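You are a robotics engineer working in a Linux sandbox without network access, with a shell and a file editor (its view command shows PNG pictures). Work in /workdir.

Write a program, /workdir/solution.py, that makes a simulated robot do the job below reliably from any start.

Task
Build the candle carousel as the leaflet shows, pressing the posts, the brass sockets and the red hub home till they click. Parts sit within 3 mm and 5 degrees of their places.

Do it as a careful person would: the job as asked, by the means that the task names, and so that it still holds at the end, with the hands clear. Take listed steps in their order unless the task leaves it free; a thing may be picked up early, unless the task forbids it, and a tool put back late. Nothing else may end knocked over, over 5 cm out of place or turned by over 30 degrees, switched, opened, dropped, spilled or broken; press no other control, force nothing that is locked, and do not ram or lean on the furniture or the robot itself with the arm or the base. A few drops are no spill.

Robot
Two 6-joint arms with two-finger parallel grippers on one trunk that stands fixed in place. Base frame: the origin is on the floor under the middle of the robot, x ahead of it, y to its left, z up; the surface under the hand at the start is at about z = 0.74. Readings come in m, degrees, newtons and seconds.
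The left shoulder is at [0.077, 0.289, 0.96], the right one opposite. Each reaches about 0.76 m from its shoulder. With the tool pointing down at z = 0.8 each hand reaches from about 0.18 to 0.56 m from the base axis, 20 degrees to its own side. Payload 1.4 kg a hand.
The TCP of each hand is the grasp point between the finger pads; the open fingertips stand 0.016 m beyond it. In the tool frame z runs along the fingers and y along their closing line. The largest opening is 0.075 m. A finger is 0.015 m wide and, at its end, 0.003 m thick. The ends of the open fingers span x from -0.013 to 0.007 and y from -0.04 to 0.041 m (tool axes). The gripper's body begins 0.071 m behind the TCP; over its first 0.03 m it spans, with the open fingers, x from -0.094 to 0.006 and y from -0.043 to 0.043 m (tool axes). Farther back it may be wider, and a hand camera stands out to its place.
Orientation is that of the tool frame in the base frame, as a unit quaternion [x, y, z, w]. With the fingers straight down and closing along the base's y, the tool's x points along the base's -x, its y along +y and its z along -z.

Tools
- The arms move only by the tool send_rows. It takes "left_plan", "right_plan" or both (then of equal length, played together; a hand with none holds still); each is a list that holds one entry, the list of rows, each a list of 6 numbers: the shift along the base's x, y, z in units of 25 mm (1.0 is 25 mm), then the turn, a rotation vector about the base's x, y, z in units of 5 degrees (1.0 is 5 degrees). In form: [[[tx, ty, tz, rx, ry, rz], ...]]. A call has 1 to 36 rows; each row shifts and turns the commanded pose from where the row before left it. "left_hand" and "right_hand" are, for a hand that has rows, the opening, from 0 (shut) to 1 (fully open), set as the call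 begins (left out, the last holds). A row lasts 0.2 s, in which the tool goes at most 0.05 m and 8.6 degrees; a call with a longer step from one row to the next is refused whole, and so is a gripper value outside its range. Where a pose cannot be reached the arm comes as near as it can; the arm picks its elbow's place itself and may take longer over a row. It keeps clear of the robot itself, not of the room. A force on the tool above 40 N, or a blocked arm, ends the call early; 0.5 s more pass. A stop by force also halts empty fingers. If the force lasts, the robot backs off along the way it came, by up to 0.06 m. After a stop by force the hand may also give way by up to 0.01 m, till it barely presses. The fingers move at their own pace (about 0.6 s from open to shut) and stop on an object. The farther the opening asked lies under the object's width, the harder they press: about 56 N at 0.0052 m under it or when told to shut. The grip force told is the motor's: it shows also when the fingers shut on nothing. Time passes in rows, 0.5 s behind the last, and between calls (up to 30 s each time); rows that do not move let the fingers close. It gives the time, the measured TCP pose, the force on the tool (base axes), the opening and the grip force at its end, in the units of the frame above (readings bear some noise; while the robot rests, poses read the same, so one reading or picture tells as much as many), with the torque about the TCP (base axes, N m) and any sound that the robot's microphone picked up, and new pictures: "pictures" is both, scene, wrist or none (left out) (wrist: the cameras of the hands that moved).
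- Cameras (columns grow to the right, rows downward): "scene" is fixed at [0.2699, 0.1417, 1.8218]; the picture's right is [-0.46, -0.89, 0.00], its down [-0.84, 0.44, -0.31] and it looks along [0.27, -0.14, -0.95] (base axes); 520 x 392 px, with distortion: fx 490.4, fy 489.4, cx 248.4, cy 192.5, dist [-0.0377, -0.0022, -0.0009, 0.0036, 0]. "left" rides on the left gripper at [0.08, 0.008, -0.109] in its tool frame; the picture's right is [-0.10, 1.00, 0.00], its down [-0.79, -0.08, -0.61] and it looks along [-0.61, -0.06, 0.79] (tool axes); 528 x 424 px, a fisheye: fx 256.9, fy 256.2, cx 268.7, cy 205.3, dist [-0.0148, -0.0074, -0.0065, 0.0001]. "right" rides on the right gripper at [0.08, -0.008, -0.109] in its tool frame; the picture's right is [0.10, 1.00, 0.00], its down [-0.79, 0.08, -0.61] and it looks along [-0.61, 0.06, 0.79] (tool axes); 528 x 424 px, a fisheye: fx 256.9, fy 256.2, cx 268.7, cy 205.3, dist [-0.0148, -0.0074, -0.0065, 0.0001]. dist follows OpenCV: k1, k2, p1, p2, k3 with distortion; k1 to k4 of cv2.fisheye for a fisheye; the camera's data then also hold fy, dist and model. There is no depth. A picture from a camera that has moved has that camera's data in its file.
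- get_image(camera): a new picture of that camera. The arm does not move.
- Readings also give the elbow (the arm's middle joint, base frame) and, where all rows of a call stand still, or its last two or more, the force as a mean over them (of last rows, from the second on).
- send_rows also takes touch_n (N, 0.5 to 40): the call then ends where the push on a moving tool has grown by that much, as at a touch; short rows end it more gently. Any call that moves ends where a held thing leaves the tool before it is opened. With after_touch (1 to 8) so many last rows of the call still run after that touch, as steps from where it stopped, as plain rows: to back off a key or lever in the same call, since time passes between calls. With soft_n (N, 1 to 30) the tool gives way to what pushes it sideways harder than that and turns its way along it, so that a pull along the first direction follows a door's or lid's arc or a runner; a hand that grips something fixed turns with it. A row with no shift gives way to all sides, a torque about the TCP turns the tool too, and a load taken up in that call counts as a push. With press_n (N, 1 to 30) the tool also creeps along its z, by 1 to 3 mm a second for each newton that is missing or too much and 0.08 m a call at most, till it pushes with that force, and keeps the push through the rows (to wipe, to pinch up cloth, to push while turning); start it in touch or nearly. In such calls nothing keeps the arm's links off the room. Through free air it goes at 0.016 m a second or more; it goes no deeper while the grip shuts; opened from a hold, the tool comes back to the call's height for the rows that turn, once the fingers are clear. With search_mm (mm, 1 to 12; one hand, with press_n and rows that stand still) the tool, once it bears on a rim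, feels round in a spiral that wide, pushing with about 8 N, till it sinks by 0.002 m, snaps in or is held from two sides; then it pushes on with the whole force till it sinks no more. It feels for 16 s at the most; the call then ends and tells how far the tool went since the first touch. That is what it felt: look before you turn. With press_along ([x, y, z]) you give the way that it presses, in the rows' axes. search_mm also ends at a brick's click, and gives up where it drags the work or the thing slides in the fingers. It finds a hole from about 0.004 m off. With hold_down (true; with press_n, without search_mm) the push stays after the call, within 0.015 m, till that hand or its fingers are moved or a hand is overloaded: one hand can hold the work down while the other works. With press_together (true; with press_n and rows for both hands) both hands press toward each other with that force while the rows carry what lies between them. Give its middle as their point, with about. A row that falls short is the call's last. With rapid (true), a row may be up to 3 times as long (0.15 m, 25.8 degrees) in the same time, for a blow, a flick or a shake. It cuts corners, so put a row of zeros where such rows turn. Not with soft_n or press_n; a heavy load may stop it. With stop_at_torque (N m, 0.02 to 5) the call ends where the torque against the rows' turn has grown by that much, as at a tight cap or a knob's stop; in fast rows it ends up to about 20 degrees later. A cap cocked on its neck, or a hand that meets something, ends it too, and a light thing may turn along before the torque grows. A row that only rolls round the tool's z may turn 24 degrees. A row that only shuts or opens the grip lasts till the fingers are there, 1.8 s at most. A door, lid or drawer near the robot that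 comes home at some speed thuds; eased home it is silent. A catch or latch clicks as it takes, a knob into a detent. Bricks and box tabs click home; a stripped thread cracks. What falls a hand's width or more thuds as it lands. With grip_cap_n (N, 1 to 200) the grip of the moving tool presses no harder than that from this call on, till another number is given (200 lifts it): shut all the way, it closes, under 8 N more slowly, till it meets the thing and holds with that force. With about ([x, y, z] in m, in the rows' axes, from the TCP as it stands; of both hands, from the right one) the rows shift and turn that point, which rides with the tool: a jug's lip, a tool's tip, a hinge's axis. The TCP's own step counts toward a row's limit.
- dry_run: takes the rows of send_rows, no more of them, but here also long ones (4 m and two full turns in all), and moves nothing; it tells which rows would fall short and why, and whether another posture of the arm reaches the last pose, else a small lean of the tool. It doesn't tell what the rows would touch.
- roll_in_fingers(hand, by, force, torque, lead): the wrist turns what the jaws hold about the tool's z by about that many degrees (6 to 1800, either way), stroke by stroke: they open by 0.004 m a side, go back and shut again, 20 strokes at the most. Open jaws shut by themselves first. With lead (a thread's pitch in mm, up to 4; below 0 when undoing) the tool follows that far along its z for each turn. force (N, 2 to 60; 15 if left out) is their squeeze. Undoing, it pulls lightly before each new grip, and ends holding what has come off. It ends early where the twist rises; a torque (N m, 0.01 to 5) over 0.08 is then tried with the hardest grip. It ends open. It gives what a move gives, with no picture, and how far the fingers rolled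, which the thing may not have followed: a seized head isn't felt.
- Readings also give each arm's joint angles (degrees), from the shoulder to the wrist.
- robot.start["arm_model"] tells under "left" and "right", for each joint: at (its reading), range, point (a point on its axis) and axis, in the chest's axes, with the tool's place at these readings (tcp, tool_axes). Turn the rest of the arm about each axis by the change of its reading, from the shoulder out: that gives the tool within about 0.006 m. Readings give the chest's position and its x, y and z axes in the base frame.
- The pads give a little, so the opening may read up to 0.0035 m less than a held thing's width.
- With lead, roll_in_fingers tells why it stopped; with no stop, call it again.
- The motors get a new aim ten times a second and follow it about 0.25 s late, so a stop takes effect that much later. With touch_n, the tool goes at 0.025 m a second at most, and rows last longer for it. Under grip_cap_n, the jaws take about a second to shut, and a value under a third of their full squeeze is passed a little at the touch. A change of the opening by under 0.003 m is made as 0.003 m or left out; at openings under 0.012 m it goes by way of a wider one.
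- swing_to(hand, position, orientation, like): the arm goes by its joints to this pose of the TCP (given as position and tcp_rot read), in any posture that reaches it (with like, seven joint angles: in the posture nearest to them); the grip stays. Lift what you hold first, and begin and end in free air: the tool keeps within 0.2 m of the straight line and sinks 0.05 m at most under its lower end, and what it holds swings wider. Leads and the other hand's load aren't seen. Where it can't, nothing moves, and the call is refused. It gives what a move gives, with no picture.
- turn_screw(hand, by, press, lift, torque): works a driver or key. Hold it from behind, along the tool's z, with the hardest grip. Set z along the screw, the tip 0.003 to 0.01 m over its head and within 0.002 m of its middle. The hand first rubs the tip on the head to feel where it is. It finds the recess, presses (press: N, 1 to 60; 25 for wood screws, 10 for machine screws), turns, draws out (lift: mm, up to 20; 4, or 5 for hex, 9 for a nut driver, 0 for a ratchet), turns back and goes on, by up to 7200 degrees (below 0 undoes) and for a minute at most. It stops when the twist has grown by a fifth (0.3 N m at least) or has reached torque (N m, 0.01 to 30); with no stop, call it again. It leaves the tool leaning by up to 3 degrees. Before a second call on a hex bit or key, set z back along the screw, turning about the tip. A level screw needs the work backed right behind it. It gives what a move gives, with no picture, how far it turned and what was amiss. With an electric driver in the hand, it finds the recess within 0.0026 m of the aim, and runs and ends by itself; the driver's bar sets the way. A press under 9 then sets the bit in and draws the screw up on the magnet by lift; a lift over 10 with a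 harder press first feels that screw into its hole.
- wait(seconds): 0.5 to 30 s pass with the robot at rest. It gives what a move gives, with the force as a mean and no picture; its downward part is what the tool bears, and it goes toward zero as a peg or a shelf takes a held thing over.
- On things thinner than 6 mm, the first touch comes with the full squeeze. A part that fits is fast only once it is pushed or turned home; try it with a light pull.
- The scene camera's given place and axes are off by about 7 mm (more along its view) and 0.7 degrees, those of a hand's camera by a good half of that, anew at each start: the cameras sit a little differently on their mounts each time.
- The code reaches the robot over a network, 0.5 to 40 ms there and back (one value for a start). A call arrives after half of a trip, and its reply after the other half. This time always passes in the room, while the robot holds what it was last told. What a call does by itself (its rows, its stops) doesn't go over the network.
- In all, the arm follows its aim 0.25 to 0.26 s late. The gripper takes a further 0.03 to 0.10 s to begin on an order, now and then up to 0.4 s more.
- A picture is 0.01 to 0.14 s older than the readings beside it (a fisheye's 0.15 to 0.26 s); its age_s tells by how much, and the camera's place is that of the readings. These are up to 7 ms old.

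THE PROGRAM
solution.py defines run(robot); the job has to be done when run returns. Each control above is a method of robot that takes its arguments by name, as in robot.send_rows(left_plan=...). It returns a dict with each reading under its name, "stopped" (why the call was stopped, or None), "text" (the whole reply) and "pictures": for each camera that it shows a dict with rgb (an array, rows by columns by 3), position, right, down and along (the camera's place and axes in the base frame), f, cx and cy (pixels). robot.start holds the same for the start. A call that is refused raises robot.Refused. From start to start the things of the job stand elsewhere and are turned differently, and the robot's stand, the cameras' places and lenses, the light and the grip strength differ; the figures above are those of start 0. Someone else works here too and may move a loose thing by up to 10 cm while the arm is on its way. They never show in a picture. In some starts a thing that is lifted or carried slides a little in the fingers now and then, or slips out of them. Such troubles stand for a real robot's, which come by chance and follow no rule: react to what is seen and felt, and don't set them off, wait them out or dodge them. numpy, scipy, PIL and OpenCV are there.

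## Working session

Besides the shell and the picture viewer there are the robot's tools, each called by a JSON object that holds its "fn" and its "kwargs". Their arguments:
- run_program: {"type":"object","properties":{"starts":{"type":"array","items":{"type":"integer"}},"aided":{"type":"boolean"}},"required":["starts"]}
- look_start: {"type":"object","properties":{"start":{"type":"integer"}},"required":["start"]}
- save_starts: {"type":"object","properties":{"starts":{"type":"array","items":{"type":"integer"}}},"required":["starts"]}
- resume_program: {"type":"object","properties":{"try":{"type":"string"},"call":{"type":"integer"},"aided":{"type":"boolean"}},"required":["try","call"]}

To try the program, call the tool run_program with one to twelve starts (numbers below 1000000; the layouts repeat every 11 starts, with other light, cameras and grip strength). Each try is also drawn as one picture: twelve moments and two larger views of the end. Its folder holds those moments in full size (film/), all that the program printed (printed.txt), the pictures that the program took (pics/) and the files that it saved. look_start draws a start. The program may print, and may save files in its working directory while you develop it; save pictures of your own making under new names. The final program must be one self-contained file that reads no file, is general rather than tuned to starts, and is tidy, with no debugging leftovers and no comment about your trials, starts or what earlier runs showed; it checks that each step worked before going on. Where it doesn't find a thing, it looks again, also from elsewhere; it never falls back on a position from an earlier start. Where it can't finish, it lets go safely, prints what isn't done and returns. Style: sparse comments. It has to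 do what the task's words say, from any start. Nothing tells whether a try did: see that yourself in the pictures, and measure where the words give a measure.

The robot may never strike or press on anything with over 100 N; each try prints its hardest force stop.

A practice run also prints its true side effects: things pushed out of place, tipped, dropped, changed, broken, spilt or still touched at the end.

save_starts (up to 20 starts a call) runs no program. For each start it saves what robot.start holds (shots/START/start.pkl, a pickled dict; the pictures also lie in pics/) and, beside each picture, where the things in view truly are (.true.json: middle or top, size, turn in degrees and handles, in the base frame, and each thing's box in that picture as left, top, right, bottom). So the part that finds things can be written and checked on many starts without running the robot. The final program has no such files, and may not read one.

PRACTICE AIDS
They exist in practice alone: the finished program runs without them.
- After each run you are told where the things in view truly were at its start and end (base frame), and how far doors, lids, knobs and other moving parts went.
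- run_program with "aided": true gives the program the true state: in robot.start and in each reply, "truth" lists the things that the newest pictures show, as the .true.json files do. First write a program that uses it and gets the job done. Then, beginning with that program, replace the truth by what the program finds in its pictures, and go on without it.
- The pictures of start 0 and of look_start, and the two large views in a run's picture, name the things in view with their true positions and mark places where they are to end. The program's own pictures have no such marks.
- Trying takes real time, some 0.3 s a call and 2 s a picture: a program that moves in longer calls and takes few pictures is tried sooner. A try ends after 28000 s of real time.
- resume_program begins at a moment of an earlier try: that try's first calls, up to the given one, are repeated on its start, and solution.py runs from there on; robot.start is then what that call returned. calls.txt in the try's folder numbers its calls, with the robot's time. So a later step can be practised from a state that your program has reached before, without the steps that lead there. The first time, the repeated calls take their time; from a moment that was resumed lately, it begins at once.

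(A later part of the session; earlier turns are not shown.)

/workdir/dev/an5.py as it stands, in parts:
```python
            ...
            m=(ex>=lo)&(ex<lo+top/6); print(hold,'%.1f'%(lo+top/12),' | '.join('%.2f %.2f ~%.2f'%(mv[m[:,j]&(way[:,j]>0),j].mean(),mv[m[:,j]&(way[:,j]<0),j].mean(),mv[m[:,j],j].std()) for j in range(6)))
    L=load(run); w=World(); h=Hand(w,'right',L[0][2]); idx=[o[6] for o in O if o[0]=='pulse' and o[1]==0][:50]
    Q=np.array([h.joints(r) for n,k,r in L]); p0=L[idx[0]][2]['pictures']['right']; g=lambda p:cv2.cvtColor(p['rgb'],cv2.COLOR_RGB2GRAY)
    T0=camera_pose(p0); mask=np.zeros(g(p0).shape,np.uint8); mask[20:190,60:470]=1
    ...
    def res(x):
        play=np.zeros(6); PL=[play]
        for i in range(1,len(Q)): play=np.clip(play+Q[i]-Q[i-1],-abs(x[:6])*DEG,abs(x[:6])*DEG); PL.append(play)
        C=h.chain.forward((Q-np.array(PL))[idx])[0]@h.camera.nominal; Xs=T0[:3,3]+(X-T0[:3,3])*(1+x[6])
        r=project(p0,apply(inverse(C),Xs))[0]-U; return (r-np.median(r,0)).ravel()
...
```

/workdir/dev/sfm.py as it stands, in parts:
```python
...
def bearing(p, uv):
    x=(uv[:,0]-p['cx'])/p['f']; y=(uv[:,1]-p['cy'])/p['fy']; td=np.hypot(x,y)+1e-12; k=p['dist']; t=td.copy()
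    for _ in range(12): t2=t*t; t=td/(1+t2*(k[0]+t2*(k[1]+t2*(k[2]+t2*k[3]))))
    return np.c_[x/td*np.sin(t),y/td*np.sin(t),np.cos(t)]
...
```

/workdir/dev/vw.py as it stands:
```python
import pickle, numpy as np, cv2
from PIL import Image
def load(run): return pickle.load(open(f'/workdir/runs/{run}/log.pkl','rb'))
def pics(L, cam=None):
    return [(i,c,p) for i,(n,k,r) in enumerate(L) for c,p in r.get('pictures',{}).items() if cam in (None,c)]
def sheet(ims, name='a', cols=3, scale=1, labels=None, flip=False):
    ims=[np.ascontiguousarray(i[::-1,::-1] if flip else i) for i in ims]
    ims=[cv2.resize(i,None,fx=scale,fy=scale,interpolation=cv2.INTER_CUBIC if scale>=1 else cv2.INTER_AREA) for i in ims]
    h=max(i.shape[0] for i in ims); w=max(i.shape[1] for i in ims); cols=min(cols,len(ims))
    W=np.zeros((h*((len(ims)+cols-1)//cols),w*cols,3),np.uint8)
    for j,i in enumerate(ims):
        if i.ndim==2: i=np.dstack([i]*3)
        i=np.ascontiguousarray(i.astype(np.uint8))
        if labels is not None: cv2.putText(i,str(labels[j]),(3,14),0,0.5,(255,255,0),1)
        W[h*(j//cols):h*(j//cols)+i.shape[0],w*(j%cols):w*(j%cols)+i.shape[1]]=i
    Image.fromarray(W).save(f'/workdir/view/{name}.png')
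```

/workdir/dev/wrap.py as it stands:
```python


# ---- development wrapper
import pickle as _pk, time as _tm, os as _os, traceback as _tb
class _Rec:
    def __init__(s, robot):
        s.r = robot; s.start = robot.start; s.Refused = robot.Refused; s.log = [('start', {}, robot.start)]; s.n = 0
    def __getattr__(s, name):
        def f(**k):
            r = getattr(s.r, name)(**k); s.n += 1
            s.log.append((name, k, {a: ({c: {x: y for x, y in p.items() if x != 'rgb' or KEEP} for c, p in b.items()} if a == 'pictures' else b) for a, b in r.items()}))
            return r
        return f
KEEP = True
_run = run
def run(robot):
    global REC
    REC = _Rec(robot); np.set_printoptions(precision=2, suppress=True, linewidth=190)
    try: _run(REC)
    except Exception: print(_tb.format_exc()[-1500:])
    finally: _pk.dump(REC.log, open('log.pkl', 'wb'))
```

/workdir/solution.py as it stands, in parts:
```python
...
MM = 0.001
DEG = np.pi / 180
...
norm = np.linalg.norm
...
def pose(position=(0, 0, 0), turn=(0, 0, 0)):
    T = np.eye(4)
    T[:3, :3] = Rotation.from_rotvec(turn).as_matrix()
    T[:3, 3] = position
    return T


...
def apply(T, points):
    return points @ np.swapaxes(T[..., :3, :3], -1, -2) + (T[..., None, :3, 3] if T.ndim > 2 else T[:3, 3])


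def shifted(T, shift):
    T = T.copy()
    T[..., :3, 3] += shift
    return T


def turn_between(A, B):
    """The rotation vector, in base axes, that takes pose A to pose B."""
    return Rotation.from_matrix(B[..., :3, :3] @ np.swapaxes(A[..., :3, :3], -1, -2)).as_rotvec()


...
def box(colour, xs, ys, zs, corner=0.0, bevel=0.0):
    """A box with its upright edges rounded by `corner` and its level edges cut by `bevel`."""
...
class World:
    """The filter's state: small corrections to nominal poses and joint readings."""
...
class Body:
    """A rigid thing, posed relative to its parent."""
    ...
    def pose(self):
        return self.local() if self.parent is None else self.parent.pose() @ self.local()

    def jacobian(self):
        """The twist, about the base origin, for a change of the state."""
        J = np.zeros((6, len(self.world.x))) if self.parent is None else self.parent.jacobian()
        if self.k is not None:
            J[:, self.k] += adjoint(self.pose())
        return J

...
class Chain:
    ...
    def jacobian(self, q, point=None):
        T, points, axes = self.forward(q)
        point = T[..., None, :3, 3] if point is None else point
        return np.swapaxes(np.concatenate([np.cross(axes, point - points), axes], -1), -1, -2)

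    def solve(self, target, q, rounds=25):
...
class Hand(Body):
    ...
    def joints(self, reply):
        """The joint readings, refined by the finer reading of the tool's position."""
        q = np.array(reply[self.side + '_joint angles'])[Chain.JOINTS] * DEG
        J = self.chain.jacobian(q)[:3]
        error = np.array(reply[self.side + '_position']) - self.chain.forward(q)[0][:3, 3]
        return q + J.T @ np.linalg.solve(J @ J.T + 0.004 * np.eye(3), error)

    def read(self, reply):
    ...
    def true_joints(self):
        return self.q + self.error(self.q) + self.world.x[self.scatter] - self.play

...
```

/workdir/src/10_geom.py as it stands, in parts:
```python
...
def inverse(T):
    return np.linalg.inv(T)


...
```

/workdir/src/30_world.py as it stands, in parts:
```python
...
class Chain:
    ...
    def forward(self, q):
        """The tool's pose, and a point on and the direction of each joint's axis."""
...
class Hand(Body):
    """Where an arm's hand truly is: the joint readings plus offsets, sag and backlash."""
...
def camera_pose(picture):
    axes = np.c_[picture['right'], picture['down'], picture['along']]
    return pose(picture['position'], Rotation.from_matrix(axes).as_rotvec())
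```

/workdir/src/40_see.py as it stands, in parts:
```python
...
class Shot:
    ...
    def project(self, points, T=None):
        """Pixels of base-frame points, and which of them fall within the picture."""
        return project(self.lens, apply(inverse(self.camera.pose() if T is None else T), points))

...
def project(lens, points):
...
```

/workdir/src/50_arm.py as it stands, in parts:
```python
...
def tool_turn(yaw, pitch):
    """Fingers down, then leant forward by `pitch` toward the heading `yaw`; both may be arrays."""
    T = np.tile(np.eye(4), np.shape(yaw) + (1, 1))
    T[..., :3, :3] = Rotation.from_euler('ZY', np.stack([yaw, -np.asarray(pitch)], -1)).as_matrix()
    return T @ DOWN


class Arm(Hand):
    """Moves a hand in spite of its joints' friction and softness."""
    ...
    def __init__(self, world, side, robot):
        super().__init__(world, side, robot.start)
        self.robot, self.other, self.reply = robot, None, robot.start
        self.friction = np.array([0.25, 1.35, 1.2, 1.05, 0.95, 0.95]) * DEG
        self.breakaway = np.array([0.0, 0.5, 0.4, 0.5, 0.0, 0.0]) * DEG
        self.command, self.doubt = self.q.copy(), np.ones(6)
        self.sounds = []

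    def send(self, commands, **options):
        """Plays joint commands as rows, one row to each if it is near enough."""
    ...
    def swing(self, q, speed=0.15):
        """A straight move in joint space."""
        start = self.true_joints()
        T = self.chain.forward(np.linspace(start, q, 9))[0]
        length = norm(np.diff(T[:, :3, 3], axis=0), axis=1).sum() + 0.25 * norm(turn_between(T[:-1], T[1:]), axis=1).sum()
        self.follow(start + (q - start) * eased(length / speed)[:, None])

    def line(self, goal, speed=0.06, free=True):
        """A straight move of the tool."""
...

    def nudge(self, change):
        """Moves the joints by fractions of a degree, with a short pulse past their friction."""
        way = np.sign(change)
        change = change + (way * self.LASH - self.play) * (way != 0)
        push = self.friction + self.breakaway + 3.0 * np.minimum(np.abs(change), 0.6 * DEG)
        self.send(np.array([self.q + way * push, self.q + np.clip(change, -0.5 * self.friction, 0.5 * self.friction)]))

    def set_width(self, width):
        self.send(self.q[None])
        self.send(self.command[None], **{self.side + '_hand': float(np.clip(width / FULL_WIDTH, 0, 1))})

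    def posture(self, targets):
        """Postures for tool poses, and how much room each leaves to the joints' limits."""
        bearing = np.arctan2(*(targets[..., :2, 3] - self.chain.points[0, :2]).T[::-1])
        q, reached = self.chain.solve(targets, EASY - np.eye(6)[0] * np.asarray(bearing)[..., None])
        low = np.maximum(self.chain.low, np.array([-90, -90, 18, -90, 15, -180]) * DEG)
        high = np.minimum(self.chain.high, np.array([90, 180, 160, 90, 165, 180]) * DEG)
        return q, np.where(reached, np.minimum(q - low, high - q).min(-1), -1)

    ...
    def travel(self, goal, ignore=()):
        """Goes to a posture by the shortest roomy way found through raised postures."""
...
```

View /workdir/view/a.png

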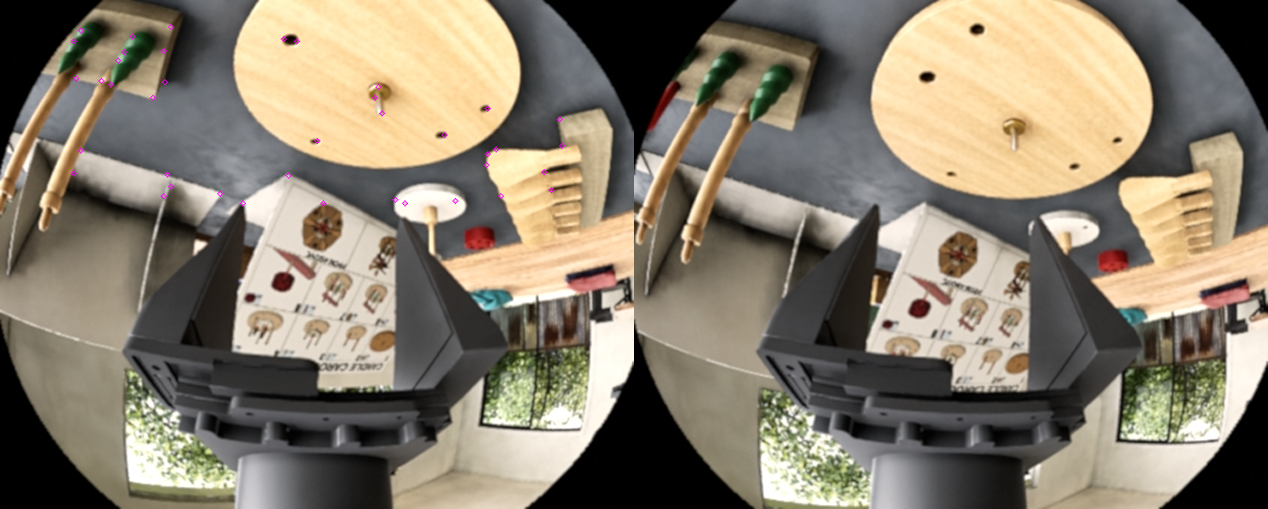

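```bash
cd /workdir; export OMP_NUM_THREADS=1; python3 - <<'E'
s=open('src/50_arm.py').read()
s=s.replace("np.array([0.25, 1.35, 1.2, 1.05, 0.95, 0.95]) * DEG","np.array([0.3, 1.6, 1.0, 1.3, 1.0, 0.95]) * DEG")
s=s.replace("self.breakaway = np.array([0.0, 0.5, 0.4, 0.5, 0.0, 0.0]) * DEG","self.breakaway = np.zeros((2, 6))")
a=s.index("    def nudge("); b=s.index("    def set_width")
s=s[:a]+'''    def nudge(self, change, learn=True):
        """Moves the joints by fractions of a degree, with a short pulse past their friction."""
        way, before = np.sign(change), self.q
        size = np.abs(change + (way * self.LASH - self.play)) * (way != 0)
        size = np.minimum(size, 0.6 * DEG)
        which = ((way > 0).astype(int), np.arange(6))
        push = self.friction + self.breakaway[which] + np.sqrt(5 * DEG * size)
        self.send(np.array([before + way * push, before + way * size, before + way * size]))
        if learn:
            moved = np.maximum((self.q - before) * way, 0)
            lack = np.sqrt(5 * DEG * size) - np.sqrt(5 * DEG * moved)
            self.breakaway[which] = np.clip(self.breakaway[which] + 0.35 * lack * (way != 0), -0.9 * DEG, 0.9 * DEG)

    def miss(self, goal, point):
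        """The shift of a point of the tool, and the turn, that remain to the goal."""
        T = self.pose()
        return np.r_[apply(goal, point) - apply(T, point), turn_between(T, goal)]

    def correction(self, miss, point, weights):
        """The joint change that best makes up a miss; joints that would add little stay still."""
        J = self.chain.jacobian(self.true_joints(), apply(self.pose(), point)) * weights[:, None]
        used = np.ones(6, bool)
        for _ in range(6):
            A = J * used
            change = np.linalg.solve(A.T @ A + 0.05 ** 2 * np.eye(6), A.T @ (miss * weights))
            effect = np.where(used, np.abs(change) * norm(J, axis=0), 1)
            if effect.min() > 0.22 * MM:
                break
            used[effect.argmin()] = False
        return change * used

    def settle(self, goal, point=np.zeros(3), within=0.5 * MM, lever=0.05, tries=12):
        """Brings a point of the tool onto its goal; a turn counts as the shift it makes at `lever`."""
        weights = np.array([1, 1, 0.6, lever, lever, lever])
        for _ in range(tries):
            miss = self.miss(goal, point)
            change = self.correction(miss, point, weights)
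            if norm(miss * weights) < within or not change.any():
                break
            if np.abs(change).max() > 1.2 * DEG:
                self.line(goal, 0.04)
            else:
                self.nudge(0.8 * change)

'''+s[b:]
open('src/50_arm.py','w').write(s)
E
cat > dev/exp5.py <<'E'
def run(robot):
    w = World(); A = {h: Arm(w, h, robot) for h in ('left', 'right')}; A['left'].other, A['right'].other = A['right'], A['left']
    Body(w, 'x', [box(None, (0, 10), (0, 10), (0, 10))])
    rng = np.random.default_rng(1); out = []
    A['left'].travel(A['left'].posture(shifted(tool_turn(0.3, 0.0), [0.27, 0.42, 0.98]))[0])
    a = A['right']; nud = a.nudge; idx = []
    def nudge(c, learn=True):
        q = a.q; t = a.true_joints(); nud(c); out.append((c, a.true_joints() - t, a.q - q, a.breakaway.copy()))
        if len(idx) < 50: robot.get_image(camera='right'); idx.append(robot.n)
    a.nudge = nudge
    for p, pitch, yaw in (([0.47, -0.1, 0.89], 30, 25), ([0.52, -0.14, 0.85], 45, 40)):
        T = shifted(tool_turn(yaw * DEG, pitch * DEG), p); q0 = a.posture(T)[0]
        a.travel(q0)
        for i in range(5): a.swing(q0 + rng.uniform(-4, 4, 6) * DEG, 0.06)
        a.swing(q0); res = []
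        for i in range(16):
            G = shifted(T, rng.uniform(-2, 2, 3) * MM); n = len(out); a.settle(G); res.append('%d:%.1f' % (len(out) - n, norm(a.miss(G, np.zeros(3))[:2]) * 1000))
        print(*res); print(a.breakaway / DEG, a.friction / DEG)
    _pk.dump((out, idx), open('out.pkl', 'wb'))
E
cat src/[1-5]*.py dev/exp5.py dev/wrap.py > solution.py; python3 -c "import solution"
python3 - <<'E'
s=open('/workdir/dev/an5.py').read()
a=s.index("    sw=["); b=s.index("    L=load")
s=s[:a]+"""    O,idx=O; c=np.array([o[0] for o in O])/DEG; t=np.array([o[1] for o in O])/DEG*np.sign(c)
    for lo,hi in ((0.001,0.08),(0.08,0.16),(0.16,0.3),(0.3,1)):
        m=(abs(c)>lo)&(abs(c)<=hi); print(hi,' | '.join('%2d %.2f>%.2f~%.2f'%(m[:,j].sum(),abs(c)[m[:,j],j].mean(),t[m[:,j],j].mean(),t[m[:,j],j].std()) for j in range(6)))
    print('idle',[round(float(np.sqrt(np.mean([o[2][j]**2 for o in O if o[0][j]==0]))/DEG),3) for j in range(6)])
"""+s[b:].replace("; idx=[o[6] for o in O if o[0]=='pulse' and o[1]==0][:50]","").replace("20:190","20:170").replace("Q=np.array([h.joints(r) for n,k,r in L]);","print(L[idx[0]][2].keys()); Q=np.array([h.joints(r if 'right_position' in r else L[i-1][2]) for i,(n,k,r) in enumerate(L)]);")
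open('/workdir/dev/an5.py','w').write(s)
E
```

```text
(no output)
```

{"fn": "run_program", "kwargs": {"starts": [13], "aided": true}}

```text
start 13: the program ran to its end; ended at 230 s after 234 calls; force stops 0; side effects: none; picture: runs/010_start13/film.png
truly, at the start (base frame, m): carousel base middle [0.538, -0.04, 0.765], turned -89.0 degrees; turntable middle [0.623, 0.176, 0.825], turned -100.0 degrees; fir tree middle [0.526, -0.251, 0.785], turned 7.0 degrees; small candle middle [0.592, -0.369, 0.782], turned 7.0 degrees; fir tree middle [0.532, -0.301, 0.785], turned 7.0 degrees; small candle middle [0.598, -0.419, 0.782], turned 7.0 degrees; fir tree middle [0.538, -0.35, 0.785], turned 7.0 degrees; small candle middle [0.604, -0.468, 0.782], turned 7.0 degrees; cross bar middle [0.367, -0.28, 0.746], turned -116.0 degrees; vane middle [0.446, 0.362, 0.766], turned -6.0 degrees; vane middle [0.441, 0.318, 0.766], turned -6.0 degrees; vane middle [0.436, 0.273, 0.766], turned -6.0 degrees; vane middle [0.431, 0.228, 0.766], turned -6.0 degrees; vane middle [0.426, 0.183, 0.766], turned -6.0 degrees; vane middle [0.422, 0.139, 0.766], turned -6.0 degrees; turned post middle [0.58, -0.27, 0.828], turned 7.0 degrees
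truly, at the end (base frame, m): carousel base middle [0.538, -0.04, 0.765], turned -89.0 degrees; turntable middle [0.623, 0.176, 0.825], turned -100.0 degrees; fir tree middle [0.526, -0.251, 0.785], turned 7.0 degrees; small candle middle [0.592, -0.369, 0.782], turned 7.0 degrees; fir tree middle [0.532, -0.301, 0.785], turned 7.0 degrees; small candle middle [0.598, -0.419, 0.782], turned 7.0 degrees; fir tree middle [0.538, -0.35, 0.785], turned 7.0 degrees; small candle middle [0.604, -0.468, 0.782], turned 7.0 degrees; cross bar middle [0.367, -0.28, 0.746], turned -116.0 degrees; vane middle [0.446, 0.362, 0.766], turned -6.0 degrees; vane middle [0.441, 0.318, 0.766], turned -6.0 degrees; vane middle [0.436, 0.273, 0.766], turned -6.0 degrees; vane middle [0.431, 0.228, 0.766], turned -6.0 degrees; vane middle [0.426, 0.183, 0.766], turned -6.0 degrees; vane middle [0.422, 0.139, 0.766], turned -6.0 degrees; turned post middle [0.58, -0.27, 0.828], turned 7.0 degrees
2:0.3 6:0.2 5:0.4 2:0.4 4:0.3 4:0.3 3:0.4 8:0.2 9:0.1 3:0.2 3:0.1 8:0.2 6:0.2 7:0.3 2:0.2 6:0.3
[[-0.68  0.81  0.11 -0.2   0.21 -0.12]
 [ 0.26  0.06  0.03 -0.22  0.19  0.  ]] [0.33 1.68 1.09 1.32 1.07 1.  ]
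5:0.2 7:0.2 5:0.3 6:0.2 5:0.1 9:0.0 2:0.1 1:0.1 8:0.4 2:0.3 6:0.2 3:0.3 5:0.3 8:0.3 11:0.2 8:0.1
[[ 0.19  0.55 -0.58  0.23  0.04 -0.12]
 [-0.4   0.26  0.32 -0.25  0.33  0.  ]] [0.32 1.67 1.06 1.28 1.05 0.99]
```

```bash
cd /workdir; export OMP_NUM_THREADS=1; python3 dev/an5.py $(ls runs | tail -1) 2>&1 | grep -v Warn
```

```text
  m=(abs(c)>lo)&(abs(c)<=hi); print(hi,' | '.join('%2d %.2f>%.2f~%.2f'%(m[:,j].sum(),abs(c)[m[:,j],j].mean(),t[m[:,j],j].mean(),t[m[:,j],j].std()) for j in range(6)))
  ret = ret.dtype.type(ret / rcount)
  ret = _var(a, axis=axis, dtype=dtype, out=out, ddof=ddof,
  arrmean = um.true_divide(arrmean, div, out=arrmean,
  ret = ret.dtype.type(ret / rcount)
0.08 71 0.04>0.09~0.12 | 51 0.05>0.08~0.12 | 47 0.05>0.09~0.14 | 42 0.06>0.09~0.09 |  9 0.07>0.06~0.06 |  0 nan>nan~nan
0.16 33 0.11>0.16~0.14 | 35 0.11>0.12~0.11 | 46 0.11>0.13~0.15 | 32 0.12>0.15~0.17 |  7 0.09>0.12~0.10 |  1 0.15>0.29~0.00
0.3 20 0.22>0.33~0.13 | 19 0.22>0.26~0.20 | 16 0.22>0.32~0.28 |  9 0.23>0.23~0.14 |  0 nan>nan~nan |  0 nan>nan~nan
1  3 0.34>0.51~0.04 | 12 0.42>0.76~0.32 | 10 0.44>0.90~0.45 |  6 0.38>0.66~0.31 |  0 nan>nan~nan |  0 nan>nan~nan
idle [0.046, 0.02, 0.028, 0.033, 0.037, 0.017]
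dict_keys(['stopped', 'text', 'taken', 'truth', 'pictures'])
med res start 0.410 end 0.409 [0. 0. 0. 0. 0. 0. 0.]
med res start 0.648 end 0.393 [0.   0.   0.   0.01 0.05 0.01 0.08]
```

```bash
cd /workdir; export OMP_NUM_THREADS=1; cat > dev/an6.py <<'E'
from lib import *
from sfm import bearing
run=sys.argv[1]
O,idx=pickle.load(open(f'runs/{run}/out.pkl','rb')); L=load(run); w=World(); h=Hand(w,'right',L[0][2]); g=lambda p:cv2.cvtColor(p['rgb'],cv2.COLOR_RGB2GRAY)
Q=[];F=[]
for n,k,r in L:
    Q.append(h.joints(r) if 'right_position' in r else Q[-1])
Q=np.array(Q); rows=[]
for a,b in zip(idx,idx[1:]):
    if np.abs(Q[b]-Q[a]).max()>1.3*DEG: continue
    p0,p1=[L[i][2]['pictures']['right'] for i in(a,b)]; T0=camera_pose(p0); mask=np.zeros(g(p0).shape,np.uint8); mask[20:160,60:470]=1
    pts=cv2.goodFeaturesToTrack(g(p0),30,0.03,8,mask=mask)[:,0]; be=bearing(p0,pts.astype(float))@T0[:3,:3].T; X=T0[:3,3]+be*((0.76-T0[2,3])/be[:,2])[:,None]
    U=cv2.calcOpticalFlowPyrLK(g(p0),g(p1),pts,None,winSize=(13,13),maxLevel=2)[0]
    pr=lambda q:project(p0,apply(inverse(h.chain.forward(q)[0]@h.camera.nominal),X))[0]
    r=(U-pts)-(pr(Q[b])-pr(Q[a])); Jq=np.stack([(pr(Q[a]+np.eye(6)[j]*1e-4)-pr(Q[a]))/1e-4*DEG for j in range(6)],-1)
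    m=norm(r-np.median(r,0),axis=1)<1.0; rows.append((a,b,r[m],Jq[m]))
    if len(rows)<25: print(a,b,(Q[b]-Q[a])/DEG,'pred',np.median(pr(Q[b])-pr(Q[a]),0),'res',np.median(r,0))
def play(wd):
    p=np.zeros(6); P=[p]
    for i in range(1,len(Q)): p=np.clip(p+(Q[i]-Q[i-1])/DEG,-wd,wd); P.append(p)
    return np.array(P)/wd
for name,f in [('none',Q*0),('scale',Q/DEG)]+[(f'play{wd}',play(wd)) for wd in (0.02,0.05,0.1,0.2,0.4)]:
    A=np.vstack([(Jq*(f[b]-f[a])).reshape(-1,6) for a,b,r,Jq in rows]); y=np.concatenate([r.ravel() for a,b,r,Jq in rows])
    x=np.linalg.solve(A.T@A+30*np.eye(6),A.T@y); print(name,'rms %.3f'%np.sqrt(np.mean((y-A@x)**2)),np.round(x,3).tolist())
E
python3 dev/an6.py $(ls runs | tail -1)
```

```text
10 12 [-0.13  0.25 -0.04 -0.01 -0.09 -0.  ] pred [-0.    1.64] res [0.72 0.32]
12 14 [ 0.73  0.01 -0.26  0.03 -0.11  0.  ] pred [-5.44 -2.51] res [-1.54 -0.72]
14 16 [-0.83  0.03 -0.13 -0.04  0.01 -0.  ] pred [ 6.04 -0.7 ] res [3.01 0.32]
16 18 [ 0.94 -0.03  0.01  0.02 -0.02  0.  ] pred [-6.55 -0.52] res [-3.38 -0.8 ]
18 20 [-0.84  0.01 -0.01 -0.01  0.02 -0.  ] pred [5.92 0.44] res [3.15 0.82]
20 22 [ 0.44  0.17 -0.02 -0.01 -0.01  0.  ] pred [-3.46  0.76] res [-2.27 -0.29]
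22 24 [ 0.1  -0.07  0.03  0.01 -0.    0.  ] pred [-0.64 -0.21] res [0.74 0.08]
24 26 [ 0.04 -0.2   0.53  0.32 -0.01  0.  ] pred [0.35 4.64] res [0.21 0.25]
26 28 [-0.06  0.   -0.02 -0.21  0.02 -0.01] pred [ 0.34 -1.19] res [-0.53 -0.23]
28 30 [ 0.06 -0.07  0.09 -0.32 -0.08 -0.  ] pred [-0.92 -1.34] res [0.51 0.15]
30 32 [ 0.19 -0.04  0.02  0.23  0.07  0.01] pred [-0.72  0.93] res [ 0.38 -0.14]
32 34 [-0.48 -0.04  0.01 -0.02 -0.01  0.  ] pred [ 3.32 -0.03] res [0.9 0.5]
34 36 [ 0.67 -0.01 -0.03  0.18  0.01 -0.  ] pred [-4.18  0.15] res [-2.19 -0.7 ]
36 38 [-0.68 -0.23 -0.01  0.    0.19  0.  ] pred [ 6.24 -1.41] res [2.05 0.31]
38 40 [-0.11  0.46 -0.26 -0.35  0.   -0.  ] pred [-0.42 -0.58] res [-0.92  0.15]
40 42 [ 0.08 -0.17 -0.02  0.37  0.11 -0.  ] pred [0.74 0.34] res [-0.01  0.19]
42 44 [-0.13  0.02 -0.09  0.    0.01 -0.  ] pred [ 0.99 -0.58] res [0.47 0.01]
44 46 [-0.1  -0.02  0.    0.01 -0.1  -0.  ] pred [0.23 0.14] res [-0.21 -0.17]
46 48 [ 0.52 -0.02 -0.   -0.39 -0.01  0.  ] pred [-3.99 -2.63] res [-0.91 -0.66]
48 50 [ 0.05  0.05  0.08 -0.04  0.02 -0.  ] pred [-0.41  0.77] res [0.24 0.33]
50 52 [-0.58 -0.02  0.02  0.13 -0.01  0.  ] pred [4.17 1.03] res [1.64 0.25]
52 54 [ 0.52 -0.03  0.21  0.02 -0.01  0.  ] pred [-3.59  1.36] res [-2.4  -0.18]
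54 56 [ 0.16 -0.04  0.08 -0.04 -0.02  0.01] pred [-1.17  0.12] res [ 1.18 -0.  ]
56 58 [ 0.   -0.01 -0.    0.    0.   -0.  ] pred [ 0.02 -0.08] res [ 0.04 -0.03]
none rms 0.954 [0.0, 0.0, 0.0, 0.0, 0.0, 0.0]
scale rms 0.584 [0.393, -0.038, 0.002, -0.039, -0.149, -0.019]
play0.02 rms 0.766 [0.077, -0.005, -0.001, -0.005, -0.009, -0.063]
play0.05 rms 0.680 [0.103, -0.006, -0.002, 0.0, -0.023, -0.134]
play0.1 rms 0.588 [0.128, -0.005, -0.002, 0.003, -0.039, -0.124]
play0.2 rms 0.549 [0.136, -0.011, -0.004, -0.004, -0.045, -0.07]
play0.4 rms 0.588 [0.169, -0.011, -0.002, -0.004, -0.145, -0.049]
```

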